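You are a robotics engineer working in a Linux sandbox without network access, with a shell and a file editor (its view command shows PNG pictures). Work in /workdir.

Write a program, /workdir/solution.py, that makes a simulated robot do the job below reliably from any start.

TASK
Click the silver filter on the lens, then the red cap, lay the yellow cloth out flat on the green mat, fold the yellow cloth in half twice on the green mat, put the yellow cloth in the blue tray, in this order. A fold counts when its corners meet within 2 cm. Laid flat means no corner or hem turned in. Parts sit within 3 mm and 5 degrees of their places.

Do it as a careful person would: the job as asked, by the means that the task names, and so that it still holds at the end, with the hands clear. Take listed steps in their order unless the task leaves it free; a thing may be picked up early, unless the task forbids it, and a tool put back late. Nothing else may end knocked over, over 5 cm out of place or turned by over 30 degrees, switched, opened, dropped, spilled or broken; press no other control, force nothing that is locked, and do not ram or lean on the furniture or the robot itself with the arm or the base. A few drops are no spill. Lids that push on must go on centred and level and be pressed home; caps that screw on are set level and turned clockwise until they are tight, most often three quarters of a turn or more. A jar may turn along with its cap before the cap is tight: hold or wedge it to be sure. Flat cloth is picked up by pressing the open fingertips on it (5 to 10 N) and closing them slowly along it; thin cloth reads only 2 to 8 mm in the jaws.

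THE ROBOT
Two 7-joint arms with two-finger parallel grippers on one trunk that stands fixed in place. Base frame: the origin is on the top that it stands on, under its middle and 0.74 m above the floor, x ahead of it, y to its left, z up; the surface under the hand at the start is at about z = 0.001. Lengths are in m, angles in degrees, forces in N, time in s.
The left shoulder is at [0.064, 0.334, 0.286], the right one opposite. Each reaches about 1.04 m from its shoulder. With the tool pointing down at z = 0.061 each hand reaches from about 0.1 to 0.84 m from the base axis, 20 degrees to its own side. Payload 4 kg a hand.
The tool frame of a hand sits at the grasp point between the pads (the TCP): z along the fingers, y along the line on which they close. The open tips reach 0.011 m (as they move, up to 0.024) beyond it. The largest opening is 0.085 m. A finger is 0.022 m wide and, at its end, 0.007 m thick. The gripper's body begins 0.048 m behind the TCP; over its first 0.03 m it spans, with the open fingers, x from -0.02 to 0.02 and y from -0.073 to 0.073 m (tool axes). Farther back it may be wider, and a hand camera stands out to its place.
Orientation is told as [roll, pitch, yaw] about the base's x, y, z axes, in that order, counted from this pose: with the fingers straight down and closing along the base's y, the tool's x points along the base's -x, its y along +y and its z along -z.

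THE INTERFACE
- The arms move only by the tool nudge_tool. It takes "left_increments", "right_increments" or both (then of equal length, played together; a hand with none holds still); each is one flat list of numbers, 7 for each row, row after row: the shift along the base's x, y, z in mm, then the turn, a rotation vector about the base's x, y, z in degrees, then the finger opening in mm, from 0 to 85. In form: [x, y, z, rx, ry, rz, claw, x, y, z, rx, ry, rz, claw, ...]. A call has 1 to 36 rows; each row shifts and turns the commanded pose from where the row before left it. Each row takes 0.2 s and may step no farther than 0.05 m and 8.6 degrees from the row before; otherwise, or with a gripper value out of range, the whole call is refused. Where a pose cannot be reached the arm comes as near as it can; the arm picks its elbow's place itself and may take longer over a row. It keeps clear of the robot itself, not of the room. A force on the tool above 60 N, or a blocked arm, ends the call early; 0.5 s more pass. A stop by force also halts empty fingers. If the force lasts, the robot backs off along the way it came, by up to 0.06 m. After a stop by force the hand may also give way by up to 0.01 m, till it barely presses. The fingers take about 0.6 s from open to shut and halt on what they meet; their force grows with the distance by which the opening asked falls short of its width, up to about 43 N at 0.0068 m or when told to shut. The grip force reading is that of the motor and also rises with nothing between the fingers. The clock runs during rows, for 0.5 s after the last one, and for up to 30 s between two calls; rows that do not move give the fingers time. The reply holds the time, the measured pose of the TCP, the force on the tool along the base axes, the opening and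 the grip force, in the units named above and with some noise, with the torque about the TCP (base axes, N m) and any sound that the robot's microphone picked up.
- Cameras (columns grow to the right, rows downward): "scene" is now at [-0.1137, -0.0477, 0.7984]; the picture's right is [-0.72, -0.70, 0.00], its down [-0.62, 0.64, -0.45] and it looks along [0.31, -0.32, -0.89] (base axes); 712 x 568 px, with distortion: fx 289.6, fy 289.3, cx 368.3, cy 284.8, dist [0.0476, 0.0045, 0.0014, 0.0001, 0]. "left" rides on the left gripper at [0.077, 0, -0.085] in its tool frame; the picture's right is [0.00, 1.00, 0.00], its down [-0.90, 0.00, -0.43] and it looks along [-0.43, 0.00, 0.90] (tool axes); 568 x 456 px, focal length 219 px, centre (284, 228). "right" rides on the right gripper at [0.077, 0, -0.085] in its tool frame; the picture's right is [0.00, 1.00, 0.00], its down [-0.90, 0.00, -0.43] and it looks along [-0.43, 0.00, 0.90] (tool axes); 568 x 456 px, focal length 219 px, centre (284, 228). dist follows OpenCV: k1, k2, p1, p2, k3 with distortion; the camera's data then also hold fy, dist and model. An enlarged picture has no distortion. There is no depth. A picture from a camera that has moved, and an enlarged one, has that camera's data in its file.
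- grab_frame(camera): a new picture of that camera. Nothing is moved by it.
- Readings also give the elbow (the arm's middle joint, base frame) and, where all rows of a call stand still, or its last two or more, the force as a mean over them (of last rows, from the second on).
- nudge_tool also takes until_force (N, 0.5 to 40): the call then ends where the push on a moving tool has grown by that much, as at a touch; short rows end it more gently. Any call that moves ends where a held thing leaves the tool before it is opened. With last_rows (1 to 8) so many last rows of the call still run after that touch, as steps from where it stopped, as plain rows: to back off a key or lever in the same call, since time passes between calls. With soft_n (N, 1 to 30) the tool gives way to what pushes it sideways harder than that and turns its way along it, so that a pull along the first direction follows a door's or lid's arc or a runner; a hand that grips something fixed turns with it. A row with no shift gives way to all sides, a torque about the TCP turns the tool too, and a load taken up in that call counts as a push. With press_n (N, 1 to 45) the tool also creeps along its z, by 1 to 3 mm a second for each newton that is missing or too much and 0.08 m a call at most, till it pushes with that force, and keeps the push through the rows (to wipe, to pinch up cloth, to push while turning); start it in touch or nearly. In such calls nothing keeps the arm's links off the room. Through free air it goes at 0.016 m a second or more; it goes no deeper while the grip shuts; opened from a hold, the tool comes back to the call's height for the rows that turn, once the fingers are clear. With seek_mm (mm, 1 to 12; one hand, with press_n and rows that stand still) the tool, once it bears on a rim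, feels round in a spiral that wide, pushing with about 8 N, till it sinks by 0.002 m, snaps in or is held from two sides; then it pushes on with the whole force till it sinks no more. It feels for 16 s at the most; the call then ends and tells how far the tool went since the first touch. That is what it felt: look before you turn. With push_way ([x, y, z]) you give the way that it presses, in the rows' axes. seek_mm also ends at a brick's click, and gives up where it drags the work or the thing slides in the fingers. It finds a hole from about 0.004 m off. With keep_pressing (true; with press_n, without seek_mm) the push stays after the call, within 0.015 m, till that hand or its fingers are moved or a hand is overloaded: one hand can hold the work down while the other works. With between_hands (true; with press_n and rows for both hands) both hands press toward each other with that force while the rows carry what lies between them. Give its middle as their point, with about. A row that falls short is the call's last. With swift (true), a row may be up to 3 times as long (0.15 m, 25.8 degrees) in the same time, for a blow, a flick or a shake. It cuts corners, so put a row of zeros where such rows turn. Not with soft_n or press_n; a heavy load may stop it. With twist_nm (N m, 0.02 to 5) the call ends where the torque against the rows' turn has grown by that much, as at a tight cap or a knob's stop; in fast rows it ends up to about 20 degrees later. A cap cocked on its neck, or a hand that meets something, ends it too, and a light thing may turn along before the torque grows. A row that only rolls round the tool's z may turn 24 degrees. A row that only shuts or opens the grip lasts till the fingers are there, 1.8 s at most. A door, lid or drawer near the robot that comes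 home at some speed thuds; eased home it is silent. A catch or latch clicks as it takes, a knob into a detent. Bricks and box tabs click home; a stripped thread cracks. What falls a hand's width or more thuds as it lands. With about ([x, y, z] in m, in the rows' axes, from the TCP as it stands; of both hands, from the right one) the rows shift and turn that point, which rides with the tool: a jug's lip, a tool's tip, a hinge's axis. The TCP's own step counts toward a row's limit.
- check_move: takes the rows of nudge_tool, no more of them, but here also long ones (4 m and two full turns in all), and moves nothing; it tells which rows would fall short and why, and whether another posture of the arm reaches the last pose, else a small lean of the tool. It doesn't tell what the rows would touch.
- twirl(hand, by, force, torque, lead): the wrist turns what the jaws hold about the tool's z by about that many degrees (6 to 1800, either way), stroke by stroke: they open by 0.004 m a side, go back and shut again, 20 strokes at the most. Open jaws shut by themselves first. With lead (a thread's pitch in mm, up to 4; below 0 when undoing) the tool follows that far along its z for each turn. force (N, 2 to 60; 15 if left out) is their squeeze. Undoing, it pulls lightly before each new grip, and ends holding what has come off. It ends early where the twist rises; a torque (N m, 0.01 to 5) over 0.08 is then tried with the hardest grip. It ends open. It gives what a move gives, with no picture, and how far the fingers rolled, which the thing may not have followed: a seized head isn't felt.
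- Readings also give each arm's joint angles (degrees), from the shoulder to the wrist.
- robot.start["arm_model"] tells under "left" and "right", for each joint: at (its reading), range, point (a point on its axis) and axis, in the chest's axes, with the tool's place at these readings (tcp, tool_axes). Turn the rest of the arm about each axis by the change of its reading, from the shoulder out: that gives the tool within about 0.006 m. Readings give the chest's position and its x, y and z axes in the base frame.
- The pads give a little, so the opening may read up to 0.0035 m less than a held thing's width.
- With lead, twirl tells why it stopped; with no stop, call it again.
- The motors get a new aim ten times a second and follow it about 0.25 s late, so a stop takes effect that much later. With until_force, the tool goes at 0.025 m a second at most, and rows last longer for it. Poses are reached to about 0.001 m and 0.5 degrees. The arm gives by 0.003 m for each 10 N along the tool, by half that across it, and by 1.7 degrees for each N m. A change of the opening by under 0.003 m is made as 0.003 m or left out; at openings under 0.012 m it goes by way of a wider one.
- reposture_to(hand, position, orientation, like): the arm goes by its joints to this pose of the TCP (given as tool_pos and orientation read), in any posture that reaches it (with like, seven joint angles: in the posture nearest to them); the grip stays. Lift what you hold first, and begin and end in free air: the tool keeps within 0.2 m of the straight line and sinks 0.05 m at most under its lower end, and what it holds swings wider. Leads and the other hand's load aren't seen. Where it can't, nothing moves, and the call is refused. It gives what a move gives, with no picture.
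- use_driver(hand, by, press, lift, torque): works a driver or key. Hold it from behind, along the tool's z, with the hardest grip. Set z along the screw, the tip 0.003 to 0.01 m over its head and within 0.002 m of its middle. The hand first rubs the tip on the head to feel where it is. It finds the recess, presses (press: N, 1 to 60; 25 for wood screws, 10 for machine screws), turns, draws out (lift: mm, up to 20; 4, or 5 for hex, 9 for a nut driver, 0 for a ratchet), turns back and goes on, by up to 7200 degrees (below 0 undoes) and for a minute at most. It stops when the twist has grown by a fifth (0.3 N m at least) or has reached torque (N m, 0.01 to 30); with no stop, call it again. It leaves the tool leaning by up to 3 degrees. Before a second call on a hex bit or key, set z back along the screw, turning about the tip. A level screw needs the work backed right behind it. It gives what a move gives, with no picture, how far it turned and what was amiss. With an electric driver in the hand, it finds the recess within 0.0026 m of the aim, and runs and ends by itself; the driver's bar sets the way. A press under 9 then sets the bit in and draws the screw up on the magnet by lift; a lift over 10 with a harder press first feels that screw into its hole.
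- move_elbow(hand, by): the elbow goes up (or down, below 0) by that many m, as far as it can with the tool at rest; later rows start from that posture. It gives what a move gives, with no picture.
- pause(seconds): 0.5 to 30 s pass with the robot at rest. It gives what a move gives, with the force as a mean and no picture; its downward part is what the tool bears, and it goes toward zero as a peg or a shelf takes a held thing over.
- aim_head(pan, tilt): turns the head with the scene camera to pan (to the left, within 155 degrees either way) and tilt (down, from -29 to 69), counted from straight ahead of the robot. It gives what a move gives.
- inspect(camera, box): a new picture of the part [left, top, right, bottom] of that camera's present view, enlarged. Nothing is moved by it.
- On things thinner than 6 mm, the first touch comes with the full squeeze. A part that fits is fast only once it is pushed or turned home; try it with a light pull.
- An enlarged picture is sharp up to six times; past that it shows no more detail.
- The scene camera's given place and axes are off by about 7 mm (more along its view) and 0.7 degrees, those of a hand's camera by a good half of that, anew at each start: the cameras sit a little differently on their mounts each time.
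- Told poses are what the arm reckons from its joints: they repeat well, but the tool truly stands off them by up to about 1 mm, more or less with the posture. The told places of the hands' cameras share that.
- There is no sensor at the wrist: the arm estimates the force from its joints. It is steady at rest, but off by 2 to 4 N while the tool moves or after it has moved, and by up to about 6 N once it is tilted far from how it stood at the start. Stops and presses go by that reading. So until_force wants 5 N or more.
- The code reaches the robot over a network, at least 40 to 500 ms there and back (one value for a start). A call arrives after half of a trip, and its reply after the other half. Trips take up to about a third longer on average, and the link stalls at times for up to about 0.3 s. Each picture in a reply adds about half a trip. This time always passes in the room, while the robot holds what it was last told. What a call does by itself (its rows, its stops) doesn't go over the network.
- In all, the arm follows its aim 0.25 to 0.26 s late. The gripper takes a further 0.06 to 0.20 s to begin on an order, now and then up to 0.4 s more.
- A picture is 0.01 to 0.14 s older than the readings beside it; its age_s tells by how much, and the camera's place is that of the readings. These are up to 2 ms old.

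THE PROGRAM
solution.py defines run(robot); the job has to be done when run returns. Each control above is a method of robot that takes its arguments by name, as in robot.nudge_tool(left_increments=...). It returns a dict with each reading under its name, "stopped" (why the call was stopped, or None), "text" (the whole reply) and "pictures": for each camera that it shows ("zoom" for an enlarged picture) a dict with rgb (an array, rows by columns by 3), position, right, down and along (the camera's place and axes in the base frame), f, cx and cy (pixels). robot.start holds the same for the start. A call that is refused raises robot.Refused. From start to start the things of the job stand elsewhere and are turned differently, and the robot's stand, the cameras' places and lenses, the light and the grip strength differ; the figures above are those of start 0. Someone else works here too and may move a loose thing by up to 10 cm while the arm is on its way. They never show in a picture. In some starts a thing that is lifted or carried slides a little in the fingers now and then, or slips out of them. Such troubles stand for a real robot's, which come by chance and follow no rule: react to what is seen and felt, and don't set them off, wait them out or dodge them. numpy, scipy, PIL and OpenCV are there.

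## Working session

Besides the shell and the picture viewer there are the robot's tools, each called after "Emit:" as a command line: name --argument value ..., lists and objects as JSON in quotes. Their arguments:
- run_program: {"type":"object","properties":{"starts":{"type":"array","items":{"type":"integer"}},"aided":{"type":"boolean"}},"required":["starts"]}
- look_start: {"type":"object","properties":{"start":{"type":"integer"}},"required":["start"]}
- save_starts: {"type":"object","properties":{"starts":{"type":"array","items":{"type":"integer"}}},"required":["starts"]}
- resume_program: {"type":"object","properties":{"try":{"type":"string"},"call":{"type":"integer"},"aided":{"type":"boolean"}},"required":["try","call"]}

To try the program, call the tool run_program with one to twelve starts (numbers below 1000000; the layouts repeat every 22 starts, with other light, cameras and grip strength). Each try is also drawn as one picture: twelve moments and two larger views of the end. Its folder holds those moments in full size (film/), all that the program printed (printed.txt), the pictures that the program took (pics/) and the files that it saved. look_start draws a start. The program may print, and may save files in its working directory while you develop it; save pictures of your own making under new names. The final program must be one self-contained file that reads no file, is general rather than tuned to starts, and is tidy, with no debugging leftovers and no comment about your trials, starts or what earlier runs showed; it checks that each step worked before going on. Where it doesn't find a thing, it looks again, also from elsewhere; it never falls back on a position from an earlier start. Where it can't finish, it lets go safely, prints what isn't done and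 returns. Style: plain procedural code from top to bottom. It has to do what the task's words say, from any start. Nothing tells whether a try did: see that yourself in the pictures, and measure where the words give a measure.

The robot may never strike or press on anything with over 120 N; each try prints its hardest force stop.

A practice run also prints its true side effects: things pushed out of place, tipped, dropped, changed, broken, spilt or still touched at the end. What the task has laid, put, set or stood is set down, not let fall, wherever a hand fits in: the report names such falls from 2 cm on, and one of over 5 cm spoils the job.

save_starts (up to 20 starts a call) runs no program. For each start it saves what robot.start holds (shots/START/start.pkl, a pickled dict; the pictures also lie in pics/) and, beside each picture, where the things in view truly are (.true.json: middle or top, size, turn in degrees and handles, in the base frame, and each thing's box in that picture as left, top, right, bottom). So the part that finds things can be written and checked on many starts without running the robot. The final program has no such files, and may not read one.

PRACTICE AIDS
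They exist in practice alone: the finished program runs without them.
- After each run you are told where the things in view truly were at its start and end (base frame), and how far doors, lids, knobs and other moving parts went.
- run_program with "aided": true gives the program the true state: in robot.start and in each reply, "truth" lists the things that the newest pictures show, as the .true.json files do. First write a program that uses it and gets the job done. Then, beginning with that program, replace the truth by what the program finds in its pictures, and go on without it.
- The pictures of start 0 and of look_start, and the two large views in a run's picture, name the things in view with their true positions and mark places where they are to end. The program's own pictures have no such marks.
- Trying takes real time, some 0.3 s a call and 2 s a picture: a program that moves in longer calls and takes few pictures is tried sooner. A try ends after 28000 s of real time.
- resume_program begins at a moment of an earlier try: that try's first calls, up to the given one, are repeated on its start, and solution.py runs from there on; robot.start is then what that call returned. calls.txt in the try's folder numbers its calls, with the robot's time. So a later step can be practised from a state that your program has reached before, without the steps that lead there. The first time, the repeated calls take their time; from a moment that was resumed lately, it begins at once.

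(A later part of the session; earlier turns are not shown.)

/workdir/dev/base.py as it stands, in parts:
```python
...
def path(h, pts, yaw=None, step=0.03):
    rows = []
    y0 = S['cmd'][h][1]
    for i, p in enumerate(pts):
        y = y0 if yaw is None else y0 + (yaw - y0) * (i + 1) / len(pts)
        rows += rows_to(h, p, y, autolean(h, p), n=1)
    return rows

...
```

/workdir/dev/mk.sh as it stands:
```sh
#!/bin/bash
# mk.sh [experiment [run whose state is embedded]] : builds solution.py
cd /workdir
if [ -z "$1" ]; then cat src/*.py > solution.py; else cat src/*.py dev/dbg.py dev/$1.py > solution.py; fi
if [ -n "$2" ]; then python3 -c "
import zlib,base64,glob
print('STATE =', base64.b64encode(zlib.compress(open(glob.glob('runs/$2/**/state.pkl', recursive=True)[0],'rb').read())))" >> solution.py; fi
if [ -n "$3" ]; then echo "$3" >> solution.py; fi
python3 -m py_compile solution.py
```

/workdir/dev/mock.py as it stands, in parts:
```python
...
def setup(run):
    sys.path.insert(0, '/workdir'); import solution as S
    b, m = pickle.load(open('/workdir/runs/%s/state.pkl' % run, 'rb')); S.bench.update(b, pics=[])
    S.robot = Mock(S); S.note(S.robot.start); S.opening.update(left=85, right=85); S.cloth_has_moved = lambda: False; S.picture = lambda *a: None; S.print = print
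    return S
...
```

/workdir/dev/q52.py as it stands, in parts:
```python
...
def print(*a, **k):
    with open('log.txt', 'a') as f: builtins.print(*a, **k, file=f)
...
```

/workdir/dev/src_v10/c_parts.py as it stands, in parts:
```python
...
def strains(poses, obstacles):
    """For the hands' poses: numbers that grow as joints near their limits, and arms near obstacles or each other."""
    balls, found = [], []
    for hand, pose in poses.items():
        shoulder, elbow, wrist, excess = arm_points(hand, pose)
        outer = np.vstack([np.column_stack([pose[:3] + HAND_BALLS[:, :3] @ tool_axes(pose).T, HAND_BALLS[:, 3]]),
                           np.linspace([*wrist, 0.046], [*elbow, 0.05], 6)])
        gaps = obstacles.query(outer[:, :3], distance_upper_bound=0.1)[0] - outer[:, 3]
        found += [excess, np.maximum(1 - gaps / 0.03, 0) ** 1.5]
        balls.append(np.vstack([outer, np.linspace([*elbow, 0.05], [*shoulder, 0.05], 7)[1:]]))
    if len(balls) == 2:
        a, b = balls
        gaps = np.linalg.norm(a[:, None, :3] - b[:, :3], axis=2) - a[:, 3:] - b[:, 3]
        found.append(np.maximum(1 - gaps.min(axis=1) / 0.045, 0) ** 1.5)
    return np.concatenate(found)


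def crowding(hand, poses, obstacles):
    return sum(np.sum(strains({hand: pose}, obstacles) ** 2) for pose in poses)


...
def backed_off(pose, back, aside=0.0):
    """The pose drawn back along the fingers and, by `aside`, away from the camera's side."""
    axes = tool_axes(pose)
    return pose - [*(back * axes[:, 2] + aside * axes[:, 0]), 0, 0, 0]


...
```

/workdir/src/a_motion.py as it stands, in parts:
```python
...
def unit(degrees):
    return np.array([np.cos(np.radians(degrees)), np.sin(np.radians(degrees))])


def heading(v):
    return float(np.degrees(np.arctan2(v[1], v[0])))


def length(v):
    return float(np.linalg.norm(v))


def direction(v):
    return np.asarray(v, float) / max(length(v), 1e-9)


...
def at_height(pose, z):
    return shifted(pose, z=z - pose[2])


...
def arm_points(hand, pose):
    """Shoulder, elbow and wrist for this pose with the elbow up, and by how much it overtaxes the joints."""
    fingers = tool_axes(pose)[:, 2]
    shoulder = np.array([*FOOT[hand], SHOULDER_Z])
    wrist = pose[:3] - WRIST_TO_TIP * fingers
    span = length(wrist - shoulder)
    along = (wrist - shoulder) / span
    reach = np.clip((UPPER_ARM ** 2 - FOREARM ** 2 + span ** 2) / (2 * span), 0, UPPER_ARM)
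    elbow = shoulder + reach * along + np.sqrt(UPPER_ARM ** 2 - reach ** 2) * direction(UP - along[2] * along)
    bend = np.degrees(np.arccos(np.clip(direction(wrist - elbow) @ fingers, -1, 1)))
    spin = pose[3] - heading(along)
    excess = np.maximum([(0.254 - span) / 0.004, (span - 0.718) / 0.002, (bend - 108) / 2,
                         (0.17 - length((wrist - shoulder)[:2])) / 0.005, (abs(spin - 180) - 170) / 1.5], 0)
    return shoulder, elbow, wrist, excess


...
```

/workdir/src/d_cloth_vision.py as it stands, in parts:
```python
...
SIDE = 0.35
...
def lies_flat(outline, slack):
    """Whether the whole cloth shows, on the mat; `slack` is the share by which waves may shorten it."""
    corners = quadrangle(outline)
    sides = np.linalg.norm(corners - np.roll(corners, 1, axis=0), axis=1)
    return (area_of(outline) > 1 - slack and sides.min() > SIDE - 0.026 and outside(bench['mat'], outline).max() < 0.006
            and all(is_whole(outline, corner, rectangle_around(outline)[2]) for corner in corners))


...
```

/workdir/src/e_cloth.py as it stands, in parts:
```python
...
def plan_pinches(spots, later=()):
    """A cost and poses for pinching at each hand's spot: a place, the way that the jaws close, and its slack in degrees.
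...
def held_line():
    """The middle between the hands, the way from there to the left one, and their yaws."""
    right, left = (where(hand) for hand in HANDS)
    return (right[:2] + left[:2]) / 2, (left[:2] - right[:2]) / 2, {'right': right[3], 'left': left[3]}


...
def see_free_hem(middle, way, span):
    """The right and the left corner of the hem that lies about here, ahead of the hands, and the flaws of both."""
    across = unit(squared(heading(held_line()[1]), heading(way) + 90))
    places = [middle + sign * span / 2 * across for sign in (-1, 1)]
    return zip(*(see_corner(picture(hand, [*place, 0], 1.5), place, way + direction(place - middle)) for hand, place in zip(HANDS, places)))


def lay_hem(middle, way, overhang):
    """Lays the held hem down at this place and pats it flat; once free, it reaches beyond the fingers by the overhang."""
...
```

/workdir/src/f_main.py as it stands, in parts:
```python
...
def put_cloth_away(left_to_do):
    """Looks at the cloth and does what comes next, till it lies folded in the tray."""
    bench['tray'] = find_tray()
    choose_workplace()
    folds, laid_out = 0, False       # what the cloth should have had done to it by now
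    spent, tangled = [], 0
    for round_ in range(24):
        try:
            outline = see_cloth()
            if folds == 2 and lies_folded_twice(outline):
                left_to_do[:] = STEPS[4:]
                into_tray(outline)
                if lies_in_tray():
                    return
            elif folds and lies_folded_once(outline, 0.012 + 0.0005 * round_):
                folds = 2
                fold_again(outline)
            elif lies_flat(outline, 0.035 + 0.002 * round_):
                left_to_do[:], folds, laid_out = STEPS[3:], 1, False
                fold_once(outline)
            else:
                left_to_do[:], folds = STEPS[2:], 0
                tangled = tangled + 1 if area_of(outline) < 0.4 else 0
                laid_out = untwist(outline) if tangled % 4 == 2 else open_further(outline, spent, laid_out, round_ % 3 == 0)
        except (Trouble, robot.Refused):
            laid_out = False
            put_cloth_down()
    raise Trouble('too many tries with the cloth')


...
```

```bash
cd /workdir; head -c 28000 src/e_cloth.py
```

```text
# ---------------------------------------------------------------- holding the cloth

LAYER = 0.85      # the cloth's thickness under the fingertips, in mm
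NO_WAY = np.zeros(2)


def surroundings():
    """What the hands must not meet while they work on the mat and over the tray."""
    points = bench['clutter']
    points = points[(outside(bench['mat'], points[:, :2]) > 0.02) & (outside(bench['tray'], points[:, :2]) > 0.02)]
    stack = column([*bench['lens'], 0], [*bench['lens'], STACK_TOP['cap']], 0.025)
    behind_tray = bench['tray'][1] + np.sign(bench['tray'][1] - bench['mat'][1]) * (bench['tray'][4] / 2 + 0.03)
    wall = np.mgrid[-0.2:0.6:0.015, 0:1, 0:0.6:0.015].reshape(3, -1).T + [0, behind_tray, 0]
    return cKDTree(np.vstack([robot_surfaces(), points, stack, wall]))


def plan_pinches(spots, later=()):
    """A cost and poses for pinching at each hand's spot: a place, the way that the jaws close, and its slack in degrees.

    `later` lists goals, as for `guide`, whose yaws count from these poses."""
    obstacles = surroundings()
    options = {}
    for hand, (place, inward, slack) in spots.items():
        found = []
        for off in np.arange(-slack, slack + 1, 10):
            for yaw in (heading(inward) + off + 90, heading(inward) + off - 90):
                poses = [wound(hand, [*place, 0.002, yaw, *(lean * unit(yaw))]) for lean in range(-36, 37, 3)]
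                costs = [max(crowding(hand, [shifted(pose, -back * inward)], obstacles) for back in {0, 0 if slack else 0.018})
                         + crowding(hand, [at_height(pose, 0.1)], obstacles) + (length(pose[4:]) / 20) ** 2 for pose in poses]
                best = np.argmin(costs)
                extra = (off / 30) ** 2 + ((poses[best][3] - azimuth(hand, poses[best]) - 180) / 180) ** 8
                for goal in later:
                    wanted = {hand: np.array([*goal[hand][:3], poses[best][3] + goal[hand][3], 0, 0])}
                    there = eased(wanted, wanted, obstacles)[hand]
                    extra += crowding(hand, [there], obstacles) + (length(there - wanted[hand]) / 30) ** 2
                found += [(costs[i] + extra, poses[i]) for i in range(best % 2, len(poses), 2)]
        options[hand] = sorted(found, key=lambda option: option[0])[:20]
    choices = [dict(zip(spots, choice)) for choice in product(*options.values())]
    plans = [{hand: pose for hand, (_, pose) in choice.items()} for choice in choices]
    costs = [sum(cost for cost, _ in choice.values()) + 3 * np.sum(strains(plan, obstacles) ** 2) for choice, plan in zip(choices, plans)]
    return min(costs), plans[np.argmin(costs)]


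def hem_spot(outline, place, across, bite):
    """The spot for taking all layers of the hem at this place: `bite` inside it, the way that `across` leads."""
    offsets = outline - place
    under_fingers = (np.abs(offsets @ unit(heading(across) + 90)) < 0.012) & (np.abs(offsets @ across) < 0.04)
    return place + (min(offsets[under_fingers] @ across, default=0) + bite) * across, across, 0


def jaw_way(pose, inward, width, layers=0):
    """Poses that shut the jaws step by step on the pose, the inner finger standing still on the cloth.

    The hand tilts so that the outer finger scrapes along the mat, under the lowest layer."""
    widths = [*np.linspace(width, 12, int(np.ceil((width - 12) / 7)) + 1), 0]
    tilts = np.degrees(np.arcsin(layers * LAYER / (np.maximum(widths, 12) + 7)))
    return [gripping(pose + [*(-inward * width / 2000), -tip_shortfall(width), 0, *(tilt * inward)], width)
            for width, tilt in zip(widths, tilts)]


def holds_cloth(hand, least=0.001):
    return opening[hand] == 0 and least < readings[hand + '_gripper_width'] < 0.025


def apart(poses):
    """The poses, drawn away from each other if the hands would be close."""
    if len(poses) < 2:
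        return poses
    between = (poses['left'] - poses['right'])[:2]
    extra = max(0.3 - length(between), 0) / 2 * direction(between)
    return {'right': shifted(poses['right'], -extra), 'left': shifted(poses['left'], extra)}


def hover(poses):
    """Brings the hands over their poses, and makes sure that the cloth still lies as it did."""
    for hand in HANDS:
        if hand not in poses or hand == 'left' and len(poses) == 2:
            park(hand)
    high = apart({hand: backed_off(pose, 0.17) for hand, pose in poses.items()})
    for hand, pose in eased(high, high, surroundings()).items():
        rise(hand)
        swing(hand, pose)
    move({hand: [gripping(backed_off(pose, 0.07), 48)] for hand, pose in poses.items()})
    if cloth_has_moved():
        raise Trouble('the cloth has been moved')


def pinch(poses, inwards, width, layers=1):
    """Presses the open fingertips on the cloth and closes them along it; a hand that misses tries again, harder."""
    hover({hand: shifted(pose, -inwards[hand] * width / 2000) for hand, pose in poses.items()})
    hands = list(poses)
    for attempt in range(3):
        ways = {hand: jaw_way(shifted(poses[hand], z=0.002 + 0.001 * layers), inwards[hand], width, layers) for hand in hands}
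        move({hand: [way[0] + [0, 0, z, 0, 0, 0, 0] for z in (0.03, 0.012, 0.006, 0)] for hand, way in ways.items()})
        move({hand: way[:1] * 3 + way + way[-1:] for hand, way in ways.items()},
             press_n=8 + layers + 2 * attempt, push_way=[0, 0, -1])
        hands = [hand for hand in hands if not holds_cloth(hand, 0.0018)]
        if not hands:
            return
        let_go({hand: inwards[hand] for hand in hands}, width, 0.02, press_n=4, push_way=[0, 0, -1])
    raise Trouble('the fingers did not catch the cloth')


def let_go(inwards, width=46, lift=0.08, **options):
    ways = {hand: jaw_way(where(hand), inward, width)[::-1] for hand, inward in inwards.items()}
    move({hand: way[:1] * 3 + way + way[-1:] for hand, way in ways.items()}, **options)
    guide([{hand: shifted(where(hand), z=lift)[:4] for hand in inwards}], 0.04)


def guide(goals, step=0.016, **options):
    """Takes the hands through the goals: for each hand its fingertips' place, its yaw and, if given, its opening."""
    obstacles = surroundings()
    poses = {hand: where(hand) for hand in goals[0]}
    last, ways = dict(poses), {hand: [] for hand in poses}
    for goal in goals:
        ends = {hand: np.array([*goal[hand][:4], 0, 0], float) for hand in goal}
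        count = int(max(length((ends[hand] - last[hand])[:3]) for hand in goal) / 0.06) + 1
        for part in np.arange(1, count + 1) / count:
            wanted = {hand: (last[hand] + part * (ends[hand] - last[hand])) * [1, 1, 1, 1, 0, 0] for hand in goal}
            poses = eased(wanted, poses, obstacles)
            for hand in ways:
                ways[hand].append(np.append(poses[hand], goal[hand][4:]))
        last = ends
    return move(ways, step, **options)


def carry(goals, step=0.016, **options):
    if not (guide(goals, step, **options) or options) or not all(holds_cloth(hand) for hand in goals[0]):
        raise Trouble('the cloth has slipped from the fingers')


def abreast(middle, z, half, yaws, *width):
    """A goal for both hands, the left one `half` from the middle and the right one opposite."""
    return {hand: [*(middle + sign * half), z, yaws[hand], *width] for hand, sign in zip(HANDS, (-1, 1))}


def held_line():
    """The middle between the hands, the way from there to the left one, and their yaws."""
    right, left = (where(hand) for hand in HANDS)
    return (right[:2] + left[:2]) / 2, (left[:2] - right[:2]) / 2, {'right': right[3], 'left': left[3]}


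def clear_hands():
    """Both hands rise, and the left one draws back toward its side."""
    poses = {hand: at_height(where(hand), max(where(hand)[2], 0.18)) for hand in HANDS}
    aside = {'right': poses['right'], 'left': shifted(poses['left'], (0, np.clip(0.1 - poses['left'][1], 0, 0.15)))}
    guide([{hand: pose[:4] for hand, pose in goal.items()} for goal in (poses, aside)], 0.04)


def put_cloth_down():
    """After a mishap: the hands set down what they still hold, from high up on a slant, so that it does not heap."""
    holding = [hand for hand in HANDS if holds_cloth(hand)]
    if holding and where(holding[0])[2] > 0.09:
        middle, half, yaws = held_line()
        across = unit(heading(half) + 90)
        to_centre = np.array([bench['far'] - SIDE / 2, bench['lane']]) - middle
        guide([abreast(middle + (across @ to_centre + np.copysign(0.12, across @ to_centre)) * across, 0.04, half, yaws)])
    if holding:
        move({hand: [at_height(where(hand), 0.015)] for hand in holding}, 0.02, until_force=10)
    move({hand: [gripping(where(hand), max(opening[hand], 40))] for hand in HANDS})
    clear_hands()


# ---------------------------------------------------------------- laying the cloth flat

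NEAREST = 0.074      # how near to the camera mast the cloth can hang
# The held hem's way, as distance ahead and height: the cloth comes to hang free, and the mat combs its other hem forward.
COMBING = [(-0.15, 0.2), (0, 0.34), (-0.005, 0.29), (-0.09, 0.247), (-0.233, 0.17)]


def choose_workplace():
    """Where the cloth is to lie: its far hem, and its middle along y, straight ahead of what stands on the mat."""
    mat = bench['mat']
    lane = min((0.0, FOOT['right'][1], FOOT['left'][1]), key=lambda y: abs(y - mat[1]))
    edge = mat[0] + mat[3] / 2
    room = (mat[4] - SIDE) / 2 - 0.03
    away = np.sign(mat[1] - bench['lens'][1])
    lane = away * max(away * lane, away * bench['lens'][1] + SIDE / 2 + 0.08)
    bench.update(lane=np.clip(lane, mat[1] - room, mat[1] + room), far=np.clip(NEAREST + SIDE, edge - 0.02, edge - 0.005))


def tip_pairs(outline, spent):
    """Pairs of tips for the right and the left hand, those first that look most like the ends of one hem.

    With each comes whether it is the clean far hem of a cloth that lies well open. Pairs near `spent` places rank lower."""
    pairs = []
    for right, left in permutations(tips_of(outline), 2):
        across = left[0] - right[0]
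        turn, span = wrapped(90 - heading(across)), length(across)
        if span > 0.16 and abs(turn) < 100:
            far = area_of(outline) > 0.55 and abs(turn) < 45 and unit(-turn) @ (right[0] - outline.mean(axis=0)) > 0.06
            ready = far and 0.315 < span < 0.365 and all(
                tip[3] and abs(wrapped(heading(tip[1]) + turn - way)) < 22 for tip, way in ((right, 135), (left, 225)))
            cost = (((span - 0.34) / (0.03 if span > 0.34 else 0.05)) ** 2 + (turn / 70) ** 2 - 4 * far - 3 * ready
                    + sum((max(tip[2] - 90, 0) / 17) ** 2 - 3 * tip[3] for tip in (right, left))
                    + 4 * max(sum(np.linalg.norm(places - [right[0], left[0]], axis=1).max() < 0.09 for places in spent) - 1, 0))
            pairs.append((cost, {'right': right, 'left': left}, ready))
    return [pair[1:] for pair in sorted(pairs, key=lambda pair: pair[0])]


def grip_at(hand, outline, tip, toward):
    """How the hand takes the cloth at a tip: a clean corner by the hem that leads `toward` the other hand, else from above.

    Gives the spot, and how much of the hem the grip gives up."""
    place, inward, _, clean = tip
    along, across = sorted((unit(heading(inward) + bend) for bend in (45, -45)), key=lambda hem: -hem @ toward)
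    grips = [(hem_spot(outline, place + 0.028 * along, across, 0.032), 0.028)] if clean else []
    grips += [((place + depth * inward, inward, 40), 0.7 * depth + 0.002) for depth in (0.038, 0.07, 0.095)]
    return next((grip for grip in grips if plan_pinches({hand: grip[0]})[0] < 4), grips[-1])


def hem_ways(spots):
    """The way into the cloth for each hand that takes a hem; a spot with slack is pinched from above."""
    return {hand: NO_WAY if slack else inward for hand, (_, inward, slack) in spots.items()}


def squared(angle, line):
    """The angle, turned by the least amount that lays it along a line of this heading."""
    return angle + wrapped(2 * (line - angle)) / 2


def lay_along(track, outline, tips):
    """Takes the cloth at two tips, stretches it and carries it through the track's x and z; tells whether they were in reach."""
    across = direction(tips['left'][0] - tips['right'][0])
    spots, turns, taut = {}, {}, SIDE
    for hand, sign in zip(HANDS, (1, -1)):
        spots[hand], inset = grip_at(hand, outline, tips[hand], sign * across)
        turns[hand] = wrapped(90 - squared(heading(across), heading(spots[hand][1]) + 90))
        taut -= inset

    def goals(width, yaws):
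        return [abreast(np.array([x, bench['lane']]), z, np.array([0, width / 2]), yaws) for x, z in track]

    cost, poses = plan_pinches(spots, goals(taut, turns)[1::len(track) - 2])
    if cost > 20:
        return False
    pinch(poses, hem_ways(spots), 44)
    middle, half, yaws = held_line()
    carry([abreast(middle, 0.08, half, yaws)])
    if length(half) < taut / 2:
        carry([abreast(middle, 0.08, direction(half) * taut / 2, yaws)], 0.003, until_force=7)
    carry(goals(2 * length(held_line()[1]) - 0.004, {hand: squared(yaws[hand] + turns[hand], 90) for hand in HANDS}))
    return True


def open_further(outline, spent, laid_out, from_above):
    """Lifts the cloth by two tips till it hangs free and lays it down again; tells whether it was laid out for good.

    A cloth that is ready for it, and was not just laid out, is laid away from the robot. Else it is laid toward the robot,
    on a way that is shallow at first, so that the mat combs the two free corners out to the far side."""
    far, near = bench['far'], max(bench['far'] - SIDE, NEAREST)
    away = [(0.3, 0.3), (near, 0.36), (near, 0.335), (far - 0.045, 0.04), (far - 0.025, 0.012), (far - 0.025, 0.005)]
    toward = [(far + 0.015 + ahead, z) for ahead, z in COMBING] + [(max(far - 0.315, 0.125), 0.015)]
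    for tips, ready in tip_pairs(outline, spent[-7:])[:6]:
        if from_above and not ready:
            tips = {hand: (*tip[:3], False) for hand, tip in tips.items()}
        spent.append(np.array([tips[hand][0] for hand in HANDS]))
        if ready and not laid_out and lay_along(away, outline, tips):
            spent.clear()
            let_go(dict.fromkeys(HANDS, unit(180)))
            return True
        if lay_along(toward, outline, tips):
            spent[-1:] = [np.array([where(hand)[:2] for hand in HANDS])] * 2
            let_go(dict.fromkeys(HANDS, NO_WAY), 48, press_n=4, push_way=[0, 0, -1])
            return False
        spent.pop()
    return untwist(outline)


def untwist(outline):
    """One hand lifts the cloth by a tip till it hangs free, and draws it across the mat."""
    away = np.sign(bench['mat'][1] - bench['lens'][1])
    hand = min(HANDS, key=lambda hand: abs(bench['mat'][1] + 0.15 * away - FOOT[hand][1]))
    for tip in sorted(tips_of(outline), key=lambda tip: tip[2] - 40 * tip[3]):
        spots = {hand: grip_at(hand, outline, tip, tip[1])[0]}
        cost, poses = plan_pinches(spots)
        if cost < 10:
            pinch(poses, hem_ways(spots), 44)
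            start = where(hand)
            track = [(0, 0.48), (-0.17, 0.48), (-0.17, 0.43), (-0.04, 0.35), (0.14, 0.21), (0.22, 0.015)]
            goals = [at_height(start, 0.1)[:4]]
            for aside, z in track:
                pose = placed(at_height(start, z), (bench['far'] - 0.17, bench['mat'][1] + away * aside))
                goals.append([*pose[:3], azimuth(hand, pose) + np.clip(start[3] - azimuth(hand, start), 60, 300)])
            carry([{hand: goal} for goal in goals], 0.02)
            let_go({hand: NO_WAY}, 48, press_n=4, push_way=[0, 0, -1])
            return False
    raise Trouble("the cloth's corners are out of reach")


# ---------------------------------------------------------------- folding

def follow(origin, way, steps):
    """Goals that take the held hem, square to `way`, through steps of distance ahead and height."""
    _, half, yaws = held_line()
    half = length(half) * direction(half - (half @ way) * way)
    yaws = {hand: squared(yaw, heading(half)) for hand, yaw in yaws.items()}
    return [abreast(origin + ahead * way, z, half, yaws) for ahead, z in steps]


def see_free_hem(middle, way, span):
    """The right and the left corner of the hem that lies about here, ahead of the hands, and the flaws of both."""
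    across = unit(squared(heading(held_line()[1]), heading(way) + 90))
    places = [middle + sign * span / 2 * across for sign in (-1, 1)]
    return zip(*(see_corner(picture(hand, [*place, 0], 1.5), place, way + direction(place - middle)) for hand, place in zip(HANDS, places)))


def lay_hem(middle, way, overhang):
    """Lays the held hem down at this place and pats it flat; once free, it reaches beyond the fingers by the overhang."""
    landing = middle - overhang * way
    carry(follow(landing, way, [(-0.07, 0.085), (-0.015, 0.03), (0, 0.016)]))
    let_go(dict.fromkeys(HANDS, -way), 1000 * overhang + 22, 0.027)
    pat = follow(landing, way, [(overhang / 2, z / 1000) for z in (40, 40, 40, 16, 4, 4, 45)])
    guide([{hand: [*pose, 6] for hand, pose in goal.items()} for goal in pat], 0.006)
    clear_hands()


def fold_once(outline):
    """Lifts the cloth by its far hem, lays the free half down with its hem at the far side, and the held half back over it."""
    origin, way = np.array([min(bench['far'] - 0.005, 0.445), bench['lane']]), unit(0)
    right, left = quadrangle(outline)[1:3]
    tips = {hand: (corner, unit(heading(left - right) + bend), 90, True) for hand, corner, bend in zip(HANDS, (right, left), (45, 135))}
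    if not lay_along([(origin[0] + ahead, z) for ahead, z in COMBING], outline, tips):
        raise Trouble("the cloth's corners are out of reach")
    for tries in range(4):
        carry(follow(origin, way, ([(-0.1, 0.3)] + COMBING[1:] if tries else []) + [(-0.225, 0.135), (-0.15, 0.105)]))
        (right, left), flaws = see_free_hem(origin, way, SIDE)
        if max(*map(length, flaws), SIDE - length(left - right), abs((left - right) @ way) / 2) < 0.014 + 0.002 * tries:
            break
    # The upper hem stays a little short: the next fold draws the lower corner in.
    lay_hem((right + left) / 2 - 0.006 * way, unit(heading(left - right) - 90), 0.024)


def fold_again(outline):
    """Folds the strip by its end away from the tray; the other end is rolled over on the mat, so that its layers do not part."""
    side = np.sign(bench['lane'] - bench['tray'][1])
    near, far = quadrangle(outline)[[3, 2] if side > 0 else [0, 1]]
    along = direction(far - near)
    way = side * unit(heading(along) + 90)
    spots = {hand: hem_spot(outline, place, -way, 0.055) for hand, place in zip(HANDS, (near + 0.024 * along, far - 0.026 * along))}
    cost, poses = plan_pinches(spots)
    if cost > 40:
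        raise Trouble("the cloth's corners are out of reach")
    pinch(poses, hem_ways(spots), 62, 2)

    origin = (near + far) / 2 + 0.012 * way
    rolling = [(0.06, 0.284), (-0.015, 0.286), (-0.1, 0.269), (-0.245, 0.173)]
    carry(follow(origin, way, [(-0.09, 0.03), (-0.16, 0.2)] + rolling))
    for tries in range(3):
        carry(follow(origin, way, ([(-0.13, 0.345), (-0.1, 0.3)] + rolling if tries else []) + [(-0.225, 0.135), (-0.15, 0.105)]))
        (right, left), (_, lower) = see_free_hem(origin - 0.025 * way, way, SIDE / 2)
        if length(lower) < 0.05 and length(left - right) > SIDE / 2 - 0.03:
            break

    # The corners go midway between those of the two free layers. A lower one that does not show falls a little short.
    aim = left + (lower if 0.005 < length(lower) < 0.05 else -0.011 * way) / 2
    along = direction(left - right)
    lay_hem(aim - (0.021 + length(held_line()[1])) * along, side * unit(heading(along) + 90), 0.031)


# ---------------------------------------------------------------- into the tray

def drag_track(start, pointing, tray):
    """Goals that draw the folded cloth by a corner along a diagonal of the tray; the hand turns as the cloth does."""
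    toward = np.sign(tray[1] - bench['lane'])
    if tray[0] + 0.18 < bench['far']:
        way = [(0.13, -0.13), (-0.069, 0.069)]
    else:      # No room beyond the tray: the cloth comes in from the near side.
        way = [(-0.1, -0.16), (-0.1, -0.05), (0.056, 0.078)]
    *between, end = (tray[:2] + x * unit(tray[2]) + toward * y * unit(tray[2] + 90) for x, y in way)
    corners = [start, *(place for place in between if toward * (place[1] - start[1]) > 0.02), end]
    goals, turn, tail = [], 0.0, start - 0.155 * pointing
    for place in np.vstack([np.linspace(a, b, int(length(b - a) / 0.04) + 2)[1:] for a, b in zip(corners, corners[1:])]):
        turn += wrapped(heading(place - tail) - heading(pointing))
        pointing = direction(place - tail)
        tail = place - 0.155 * pointing
        goals.append([*place, min(0.055, 0.02 + length(place - start) / 5, 0.012 + length(place - end) * 0.6), turn])
    return goals


def lies_in_tray():
    tray = bench['tray']
    pic = look_down(max(tray[0], 0.24), tray[1])
    outline = cloth_outline([pic], tray[:2], TRAY_RIM_Z)
    return outline is not None and outside(tray, outline).max() < 0.01


def into_tray(outline):
    """Pinches the tip where the two folds cross and draws the cloth over the rim, so that its layers stay on each other."""
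    tray = see_tray()
    hand = min(HANDS, key=lambda hand: abs(length(tray[:2] - FOOT[hand]) - 0.55))
    tip, *beside = quadrangle(outline)[[0, 1, 3] if tray[1] < bench['lane'] else [3, 2, 0]]
    inward = direction(sum(direction(corner - tip) for corner in beside))
    place = tip + 0.024 * inward
    goals = drag_track(place, -inward, tray)
    cost, poses = plan_pinches({hand: (place, unit(heading(inward) + 90), 0)}, [{hand: goal} for goal in goals[2::4] + goals[-1:]])
    if cost > 40:
        raise Trouble('the cloth or the tray is out of reach')
    pinch(poses, {hand: NO_WAY}, 85)
    if length(where(other(hand))[:2] - tray[:2]) < 0.3:
        swing(other(hand), PARKED[other(hand)] + [0.29, 0, 0.12, 0, 30, 0])
    yaw = where(hand)[3]
    carry([{hand: [*goal[:3], yaw + goal[3]]} for goal in goals], 0.02)
    move({hand: [at_height(where(hand), TRAY_FLOOR_Z + 0.003)]}, 0.009)
    let_go({hand: NO_WAY}, 40)
```

```bash
cd /workdir; tail -c +28001 src/e_cloth.py
```

```text
(no output)
```

```bash
cd /workdir; cp -r src dev/src_v11; python3 - <<'E'
import re
def sub(path, a, b):
    s=open(path).read(); assert s.count(a)==1,(path,a,s.count(a)); open(path,'w').write(s.replace(a,b))
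sub('src/e_cloth.py','''    # The corners go midway between those of the two free layers. A lower one that does not show falls a little short.
    aim = left + (lower if 0.005 < length(lower) < 0.05 else -0.011 * way) / 2
    along = direction(left - right)
    lay_hem(aim - (0.021 + length(held_line()[1])) * along, side * unit(heading(along) + 90), 0.031)''',
'''    along = direction(left - right)
    lay_hem(left - (0.021 + length(held_line()[1])) * along, side * unit(heading(along) + 90), 0.03)''')
sub('src/e_cloth.py','''        (right, left), (_, lower) = see_free_hem(origin - 0.025 * way, way, SIDE / 2)
        if length(lower) < 0.05 and''','''        (right, left), (_, flaw) = see_free_hem(origin - 0.025 * way, way, SIDE / 2)
        if length(flaw) < 0.05 and''')
sub('src/e_cloth.py','way = [(0.13, -0.13), (-0.069, 0.069)]','way = [(0.155, -0.11), (-0.058, 0.078)]')
sub('src/e_cloth.py','+ crowding(hand, [at_height(pose, 0.1)], obstacles)','+ crowding(hand, [backed_off(pose, 0.06)], obstacles)')
sub('src/a_motion.py','(span - 0.718) / 0.002','(span - 0.725) / 0.002')
sub('src/c_parts.py','''        found.append(np.maximum(1 - gaps.min(axis=1) / 0.045, 0) ** 1.5)''','''        gaps = gaps.min(axis=1)
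        found += [np.maximum(1 - gaps / 0.045, 0) ** 1.5, np.maximum(0.016 - gaps, 0) / 0.003]''')
sub('src/c_parts.py','''        gaps = np.linalg.norm(a[:, None, :3] - b[:, :3], axis=2) - a[:, 3:] - b[:, 3]
        gaps = gaps.min(axis=1)
''','''        gaps = np.min(np.linalg.norm(a[:, None, :3] - b[:, :3], axis=2) - a[:, 3:] - b[:, 3], axis=1)
''')
sub('src/f_main.py','for round_ in range(24)','for round_ in range(20)')
sub('src/f_main.py','lies_flat(outline, 0.035 + 0.002 * round_)','lies_flat(outline, (0.035 if laid_out else 0.005) + 0.002 * round_)')
E
cat dev/m2.py; cat dev/q52.py; cat dev/lg.py
```

```text
import sys; sys.path.insert(0,'/workdir/dev')
from mock import *
S=setup(sys.argv[1]); S.scene_zoom=lambda *a:0; S.see_corner=lambda h,n,*a:(n,np.zeros(2)); l=S.bench['lane']; f=S.bench['far']; print(l,f,S.bench['mat'],S.bench['lens'])
S.see_tray=lambda:S.bench["tray"]
S.fold_once(box(f-0.352,f,l-0.176,l+0.176)); print()
f=min(f-0.005,0.445)+0.006
S.fold_again(box(f-0.17,f+0.006,l-0.176,l+0.176)); print()
S.into_tray(box(f-0.17,f+0.006,l-0.04,l+0.136) if l<-0.2 else box(f-0.17,f+0.006,l-0.136,l+0.04))
import builtins, sys
def print(*a, **k):
    with open('log.txt', 'a') as f: builtins.print(*a, **k, file=f)
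G = {}
def corners():
    t = truth(robot.grab_frame(camera='scene')); return t and np.array(t['own_corners'])
def rel(c, o): return '%d,%d' % (1000 * (c[:2] - o[:2]) @ G['way'], 1000 * (c[:2] - o[:2]) @ unit(squared(0, heading(G['way']) + 90))) + (',%d' % (1000 * c[2]))
def stage(tag):
    C = corners()
    if C is None or 'idx' not in G: return print('  S', tag, None)
    Tf, Bf, Bh, Th = C[G['idx']]; h = where('left')
    if tag == 'strip': print('  S strip f', rel(Tf, Bf), 'h', rel(Th, Bh))
    elif tag == 'grip': print('  S grip T', rel(Th, h), 'B', rel(Bh, h), 'f', rel(Tf, Bf))
    elif tag in ('J1', 'J2', 'J3'): print('  S', tag, rel(Tf, Bf), '@' + rel(Bf, G['origin']))
    elif tag == 'seen': print('  S seen Tf', rel(Tf, G['left']), 'Bf', rel(Bf, G['left']))
    else: print('  S', tag, 'Tf', rel(Tf, G['aim']), 'Bf', rel(Bf, G['aim']), 'Bh', rel(Bh, G['aim']), 'Th', rel(Th, G['aim']))
_carry = carry
def carry(goals, *a, **k):
    f = sys._getframe(1); L = f.f_locals
    if f.f_code.co_name == 'fold_again' and 'tries' not in L:
        G.update(origin=L['origin'], way=L['way']); stage('grip')
        _carry(goals)
    elif f.f_code.co_name == 'lay_hem' and 'aim' in G and G['var']:
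        out = 0.008 * direction(held_line()[1]); way = L['way']
        _carry(follow(L['landing'], way, [(-0.07, 0.085)]) + follow(L['landing'] + out, way, [(0.016, 0.048), (0.016, 0.03)]) + follow(L['landing'], way, [(0, 0.016)]), 0.01); stage('landed')
    else:
        _carry(goals, *a, **k)
        if f.f_code.co_name == 'lay_hem' and 'aim' in G: stage('landed')
_let_go = let_go
def let_go(*a, **k):
    _let_go(*a, **k)
    if sys._getframe(2).f_code.co_name == 'lay_hem' and 'aim' in G: stage('released')
_hover = hover
def hover(poses):
    f = sys._getframe(3); L = f.f_locals
    if f.f_code.co_name == 'fold_again':
        C = corners(); G.update(way=L['way'])
        if C is not None and 'T' in G:
            key = lambda i: C[i, :2] @ L['way']; T = sorted(G['T'], key=key); B = sorted(set(range(4)) - set(T), key=key)
            G['idx'] = [T[0], B[0], B[1], T[1]]; stage('strip')
    _hover(poses)
_lay_down = lay_hem
def lay_hem(*a):
    f = sys._getframe(1); L = f.f_locals
    if f.f_code.co_name == 'fold_once':
        C = corners()
        if C is not None: G['T'] = list(np.argsort(C[:, 2])[2:])
        G.pop('aim', None)
    else: G.update(aim=L['aim'], left=L['left']); stage('seen'); print('  S hem', round(heading(L['left'] - L['right'])), mm(L['lower']) if length(L['lower']) < 0.1 else 'X')
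    _lay_down(*a)
_clear = clear_hands
def clear_hands():
    if sys._getframe(1).f_code.co_name == 'lay_hem' and 'aim' in G: stage('patted'); picture('left', [*G['aim'], 0], 2)
    _clear()
_see_corner = see_corner
def see_corner(pic, near, outward):
    c, f = _see_corner(pic, near, outward)
    print('  FLAW', '%d' % (min(1000 * length(f), 99)))
    return c, f
_run = run
def run(r):
    global robot
    G['var'] = int(r.start['pictures']['scene']['rgb'].sum()) % 2 if SPLIT else 0
    print('var', G['var'])
    watch_cloth(LIMIT); trace('lies_in_tray')
    try:
        if FULL:
            trace('click_on', lambda res, n, *_: n + ' #%d' % CALLS[0]); _run(Counting(r))
        else:
            begin(r); survey(); bench['lens'] = find_part('lens', bench['pics']); put_cloth_away([])
    except KeyError: print('LIMIT')
    tcs('end')
import sys,glob,re,ast,numpy as np,itertools,os
def gaps(C,pairs): 
    C=np.array(C); return '%d/%d'%(max(np.linalg.norm((C[i]-C[j])[:2]) for i,j in pairs),max(np.linalg.norm(C[i]-C[j]) for i,j in pairs))
def g(C,op):
    if op is None: return ''
    if op<0.33: return gaps(C,list(itertools.combinations(range(4),2)))
    if 0.45<op<0.56: return min((gaps(C,p) for p in ([(0,1),(2,3)],[(0,3),(1,2)])),key=lambda s:int(s.split('/')[0]))
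    return ''
for R in sorted(glob.glob('/workdir/runs/%s_*'%sys.argv[1]),key=lambda r:int(r.split('start')[1])):
    f=R+'/log.txt'; out=[]
    if not os.path.exists(f): f=R+'/printed.txt'
    for l in open(f):
        l=l.strip()
        m=re.search(r'see_cloth (#\d+ )?\(a([\d.]+),\[.*?\],(.*)\)$',l)
        if m:
            t=ast.literal_eval(m[3]); out.append('%s%s'%((m[1] or '').strip()+':',m[2][:4])+(('<%s>'%g(t[1],t[0])).replace('<>','') if t else '')); continue
        m=re.match(r'TRUE (\w+) (\S+) (\S+)',l)
        if m and m[1] in ('landed','released','pinched','hanging','laid','down'): continue
        if m: out.append(m[1]+('<%s>'%g(ast.literal_eval(m[2]),float(m[3])) if m[2]!='None' else '?')); continue
        m=re.match(r'(draw_open|lay_out|fold|into_tray|untwist) \[.*?\] (.*)',l)
        if m: out.append(m[1][0].upper()+re.sub(r'\[\d+(, \d+)?\]| ','',m[2])[:90].replace("miss['left']",'ml').replace("miss['right']",'mr').replace("miss['right','left']",'mb')); continue
        if l.startswith('FLAW'): out.append(l.split()[1]); continue
        if l.startswith('ELBOW'): out.append('e'+l.split()[1]); continue
        if l.startswith(('HANDS','TRUE [')): continue
        if l.startswith('!'):
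            if "['heard: snap']" in l or "['hardest press" in l: continue
            out.append('!{'+re.sub(r'stopped in row|; the commanded.*|hand|the ','',l[l.index('['):])[2:90].strip()+'}'); continue
        if 'click_on' in l: out.append(l.split()[2][0]+l.split()[3]); continue
        out.append('{'+re.sub(r'\[\(\[.*','',l)[:100]+'}')
    print(R.split('start')[1]+'|',' '.join(out))
```

```bash
cd /workdir; ls runs/145_start165/; grep -n "J\|S " runs/145_start165/log.txt | head -40; cat dev/dbg.py
```

```text
calls.txt
film
film.png
log.txt
pics
printed.txt
solution.py
state.pkl
11:    fold [(294,-265,354,-3,0),(418,-277,174,3,0)]    S strip f 0,-10,9 h 0,-5,5
16:  S grip T 3,20,16 B 1,22,4 f 0,-9,9
19:  S seen Tf -13,4,4 Bf 0,2,3
20:  S hem -3 [-1, 1]
21:  S landed Tf -7,4,3 Bf 5,3,6 Bh -30,2,14 Th -29,3,26
22:  S released Tf -7,4,4 Bf 6,3,3 Bh 1,3,6 Th 6,3,9
23:  S patted Tf -7,4,3 Bf 6,3,3 Bh -6,2,6 Th 16,0,3

np.set_printoptions(precision=4, suppress=True, linewidth=200)
_play = play
def play(rows, **options):
    ok = _play(rows, **options)
    extra = [l for l in readings['text'].split('\n') if not l.startswith(('time', 'left_', 'right_', 'chest', 'head', 'left joints', 'right joints'))]
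    extra = [e for e in extra if not e.startswith('hardest press')]
    if [e for e in extra if not e.startswith("stops so")] and 'as much as was asked' not in extra[0]: print('   !', readings['time'], str([e for e in extra if not e.startswith("stops so")])[:200])
    return ok
def say(h, tag=''):
    r = readings
    print(tag, 't', r['time'], h, where(h), 'F', r[h + '_force'], 'w', r[h + '_gripper_width'], r[h + '_grip_force'], 'q', r[h + '_joint angles'])
def truth(r, name='yellow cloth'):
    for t in r.get('truth', []):
        if t['name'] == name: return t
def begin(r):
    global robot
    robot = Counting(r)
    note(robot.start if 'left_tool_pos' in robot.start else robot.pause(seconds=0.5))
    for h in HANDS: opening[h] = 0.0 if readings[h + '_grip_force'] > 5 else min(85.0, 1000 * readings[h + '_gripper_width'])
def trace(name, show=None):
    f = globals()[name]
    def w(*a, **k):
        r = f(*a, **k)
        print('  %.0f' % readings.get('time', 0), name, show(r, *a, **k) if show else r)
        return r
    globals()[name] = w
def tc(tag=''):
    t = truth(robot.grab_frame(camera='scene'))
    if t: print('  TRUE', tag, t['own_corners'], t['lies_open'], t['top_z'])
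def rp(p): return [round(float(v), 3) for v in p[:3]] + [round(float(v)) for v in p[3:]]
def hs(): return [(rp(where(h)), readings[h + '_gripper_width'], readings[h + '_grip_force']) for h in HANDS]
def quick_survey():
    pics = [dict(robot.start['pictures'][n], name=n) for n in ('scene', 'left', 'right')]
    park('left'); pics += [overhead('right', (0.3, -0.25), 90)]
    bench.update(mat=calibrate(pics, rough_mat(pics)), clutter=clutter(pics), pics=pics)
    bench['lens'] = np.array(truth(robot.start, 'zoom lens')['centre'][:2])
import pickle, zlib, base64
def save_state():
    pickle.dump(({k: v for k, v in bench.items() if k not in ('pics', 'views', 'scene')}, mounts), open('state.pkl', 'wb'))
def restore():
    b, m = pickle.loads(zlib.decompress(base64.b64decode(STATE)))
    bench.update(b, pics=[]); mounts.update(m)
def scene_zoom(p, mag=2.5):
    P = dict(robot.grab_frame(camera='scene')['pictures']['scene'], name='scene') if 'SC' not in globals() else SC
    globals()['SC'] = P
    u = to_pixels(P, np.array(p, float)); s = np.array([712, 568]) / mag
    c = np.clip(u - s / 2, 0, [712, 568] - s)
    t = truth(robot.inspect(camera='scene', box=[int(v) for v in (*c, *(c + s))]))
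    if t: print('  TRUE', t['own_corners'], t['lies_open'], t['top_z'])
_T = Trouble
class Trouble(_T):
    def __init__(s, m):
        super().__init__(m); print('  TROUBLE %.0f' % readings.get('time', 0), m, str(hs()).replace(' ', ''))
def mm(a): return (1000 * np.array(a)).round().astype(int).tolist()
def watch_cloth(limit=99):
    n = [0]
    def sc(O):
        t = truth(robot.grab_frame(camera='scene')); save_state()
        Q = quadrangle(O); n[0] += 1
        out = 'a%.3f' % area_of(O), mm(np.linalg.norm(Q - np.roll(Q, -1, 0), axis=1)), t and (t['lies_open'], mm(t['own_corners']))
        out = str(out).replace(' ', '').replace("'", '')
        if n[0] > limit: print('  see_cloth', out); raise KeyError
        return '#%d ' % CALLS[0] + out
    trace('see_cloth', lambda r: sc(r))
    _p = pinch
    def p(poses, *a):
        import sys
        f = sys._getframe(1); nm = f.f_code.co_name
        if nm == 'lay_along': nm = 'lay_out' if f.f_locals['track'][0][1] == 0.3 else 'draw_open'
        if nm.startswith('fold'): nm = 'fold'
        print('   ', nm, str([(*mm(q[:2]), *rp(q)[3:]) for q in poses.values()]).replace(' ', ''), ''.join('h' if np.any(v) else 'f' for v in a[0].values()) if nm in ('draw_open', 'untwist') else '', end=' ')
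        _p(poses, *a); print([round(1e4 * readings[h + '_gripper_width']) for h in poses])
    globals()['pinch'] = p
    _l = let_go
    def l(inw, width=46, lift=0.08, **o):
        if lift == 0.02: print('miss', list(inw), end=' ')
        _l(inw, width, lift, **o)
    globals()['let_go'] = l
    _d = put_cloth_down
    def d():
        import sys
        if not isinstance(sys.exc_info()[1], _T):
            import traceback; print('  REFUSED', sys.exc_info()[1], [f.name for f in traceback.extract_tb(sys.exc_info()[2])])
        _d()
    globals()['put_cloth_down'] = d
CALLS = [0]
class Counting:
    def __init__(s, r): s.r = r; s.start = r.start; s.Refused = r.Refused
    def __getattr__(s, n):
        def f(**k):
            out = getattr(s.r, n)(**k); CALLS[0] += 1
            return out
        return f
def tcs(tag=''):
    t = truth(robot.grab_frame(camera='scene'))
    print('  TRUE', tag, t and str(mm(t['own_corners'])).replace(' ', ''), t and t['lies_open'])
def restore_any():
    lens = np.array(truth(robot.grab_frame(camera='scene'), 'zoom lens')['centre'][:2])
    b, m = min(pickle.loads(zlib.decompress(base64.b64decode(STATES))), key=lambda s: length(s[0]['lens'] - lens))
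    bench.update(b, pics=[]); mounts.update(m)
```

```bash
cd /workdir; cat dev/mock.py; dev/mk.sh; cat > dev/m3.py <<'E'
import sys; sys.path.insert(0,'/workdir/dev')
from mock import *
for R,pts in (('145_start165',((0.294,-0.265),(0.418,-0.277))),):
    S=setup(R)
    along=S.direction(np.subtract(pts[1],pts[0])); way=S.unit(S.heading(along)+90)
    spots={h:(np.array(p),-way,0) for h,p in zip(S.HANDS,pts)}
    c,P=S.plan_pinches(spots); print(c,{h:np.round(p,3) for h,p in P.items()}, S.length(S.arm_points('left',P['left'])[2]-S.arm_points('right',P['right'])[2]))
E
python3 dev/m3.py; python3 dev/m2.py 118_start11
```

```text
# kinematic stand-in for quick checks of motion code
import numpy as np, pickle, sys
from scipy.spatial.transform import Rotation as R
class Mock:
    class Refused(Exception): pass
    def __init__(s, S):
        s.S = S; s.t = 0; s.p = {}; s.R = {}; s.w = dict(left=85., right=85.); s.q = {}
        for h in S.HANDS: s.put(h, S.PARKED[h])
        s.start = s.reply()
    def put(s, h, pose):
        A = s.S.tool_axes(pose); s.R[h] = A; s.p[h] = pose[:3] - 0.024 * A[:, 2]; s.q[h] = s.S.elbow_up_joints(h, pose)
    def reply(s):
        r = dict(time=round(s.t, 1), stopped=None, text='', pictures={})
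        for h in s.p:
            r[h + '_tool_pos'] = list(s.p[h]); r[h + '_orientation'] = list(R.from_matrix(s.R[h] @ s.S.DOWN).as_euler('xyz', True))
            r[h + '_gripper_width'] = max(s.w[h] / 1000, 0.004); r[h + '_grip_force'] = 0; r[h + '_force'] = [0, 0, 0]
            r[h + '_joint angles'] = s.q[h]; s.S.readings.update(r); pose = s.S.where(h)
            s.q[h] = s.S.elbow_up_joints(h, pose); r[h + '_joint angles'] = s.q[h]; r[h + '_elbow'] = s.S.arm_points(h, pose)[1]
        return r
    def nudge_tool(s, **k):
        for h in s.p:
            rows = np.reshape(k.get(h + '_increments', []), (-1, 7))
            for row in rows:
                assert np.linalg.norm(row[:3]) <= 50 and np.linalg.norm(row[3:6]) <= 8.6 and 0 <= row[6] <= 85, row
                s.p[h] = s.p[h] + row[:3] / 1000; s.R[h] = R.from_rotvec(row[3:6], degrees=True).as_matrix() @ s.R[h]; s.w[h] = row[6]
            s.t += 0.1 * len(rows)
        r = s.reply(); S = s.S
        print('   mock', [np.round(S.where(h) * [1000, 1000, 1000, 1, 1, 1]).astype(int).tolist() + [int(s.w[h])] for h in S.HANDS], 'strain %.1f' % np.sum(S.strains({h: S.where(h) for h in S.HANDS}, S.surroundings()) ** 2))
        return r
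    def reposture_to(s, hand, position, orientation, like):
        s.p[hand] = np.array(position); s.R[hand] = R.from_euler('xyz', orientation, degrees=True).as_matrix() @ s.S.DOWN; s.q[hand] = like
        return s.reply()
    def move_elbow(s, **k): return s.reply()
    def pause(s, **k): return s.reply()
    def grab_frame(s, **k): return s.reply()
def setup(run):
    sys.path.insert(0, '/workdir'); import solution as S
    b, m = pickle.load(open('/workdir/runs/%s/state.pkl' % run, 'rb')); S.bench.update(b, pics=[])
    S.robot = Mock(S); S.note(S.robot.start); S.opening.update(left=85, right=85); S.cloth_has_moved = lambda: False; S.picture = lambda *a: None; S.print = print
    return S
def box(x0, x1, y0, y1):
    P = np.array([[x0, y0], [x1, y0], [x1, y1], [x0, y1], [x0, y0]])
    return np.vstack([np.linspace(a, b, int(1000 * np.linalg.norm(b - a)), endpoint=False) for a, b in zip(P, P[1:])])
72.37405093818168 {'right': array([ 2.94000e-01, -2.65000e-01,  2.00000e-03,  3.54472e+02,
       -2.98600e+00,  2.89000e-01]), 'left': array([ 4.18000e-01, -2.77000e-01,  2.00000e-03,  1.74472e+02,
       -5.97200e+00,  5.78000e-01])} 0.1420182163145473
-0.39166666666666666 0.4688678857003301 [ 0.22942398 -0.43038613  0.10997088  0.5188878   0.53914638] [ 0.29083333 -0.13666667]
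   mock [[459, -540, 72, 90, 0, 0, 48], [459, -244, 72, 90, 0, 0, 48]] strain 0.0
   mock [[459, -540, 3, 90, -1, 0, 44], [459, -244, 3, 90, -1, 0, 44]] strain 0.4
   mock [[437, -540, 5, 90, -3, 0, 0], [437, -244, 5, 90, -3, 0, 0]] strain 0.0
   mock [[437, -540, 80, 90, 0, 0, 0], [437, -244, 80, 90, 0, 0, 0]] strain 0.0
   mock [[304, -538, 209, 90, 0, 0, 0], [304, -246, 209, 90, 0, 0, 0]] strain 0.0
   mock [[426, -538, 322, 90, 0, 0, 0], [426, -246, 323, 90, 5, -8, 0]] strain 0.0
   mock [[355, -538, 247, 90, 0, 0, 0], [355, -246, 247, 90, 0, -1, 0]] strain 0.0
   mock [[212, -538, 170, 90, 0, 0, 0], [212, -246, 170, 90, 0, 0, 0]] strain 0.0
   mock [[295, -538, 105, 90, 0, 0, 0], [295, -246, 105, 90, 0, 0, 0]] strain 0.0
   mock [[415, -538, 16, 90, 0, 0, 0], [415, -246, 16, 90, 0, 0, 0]] strain 0.0
   mock [[438, -538, 14, 90, 0, 0, 46], [438, -246, 14, 90, 0, 0, 46]] strain 0.0
   mock [[438, -538, 41, 90, 0, 0, 46], [438, -246, 41, 90, 0, 0, 46]] strain 0.0
   mock [[427, -538, 10, 90, 0, 0, 6], [427, -246, 10, 90, 0, 0, 6]] strain 0.0
   mock [[427, -538, 45, 90, 0, 0, 6], [427, -246, 45, 90, 0, 0, 6]] strain 0.0
   mock [[427, -538, 180, 90, 0, 0, 6], [427, -96, 180, 90, 0, 0, 6]] strain 0.0
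Traceback (most recent call last):
  File "/workdir/dev/m2.py", line 7, in <module>
    S.fold_again(box(f-0.17,f+0.006,l-0.176,l+0.176)); print()
    ~~~~~~~~~~~~^^^^^^^^^^^^^^^^^^^^^^^^^^^^^^^^^^^^^
  File "/workdir/solution.py", line 1222, in fold_again
    raise Trouble("the cloth's corners are out of reach")
solution.Trouble: the cloth's corners are out of reach
```

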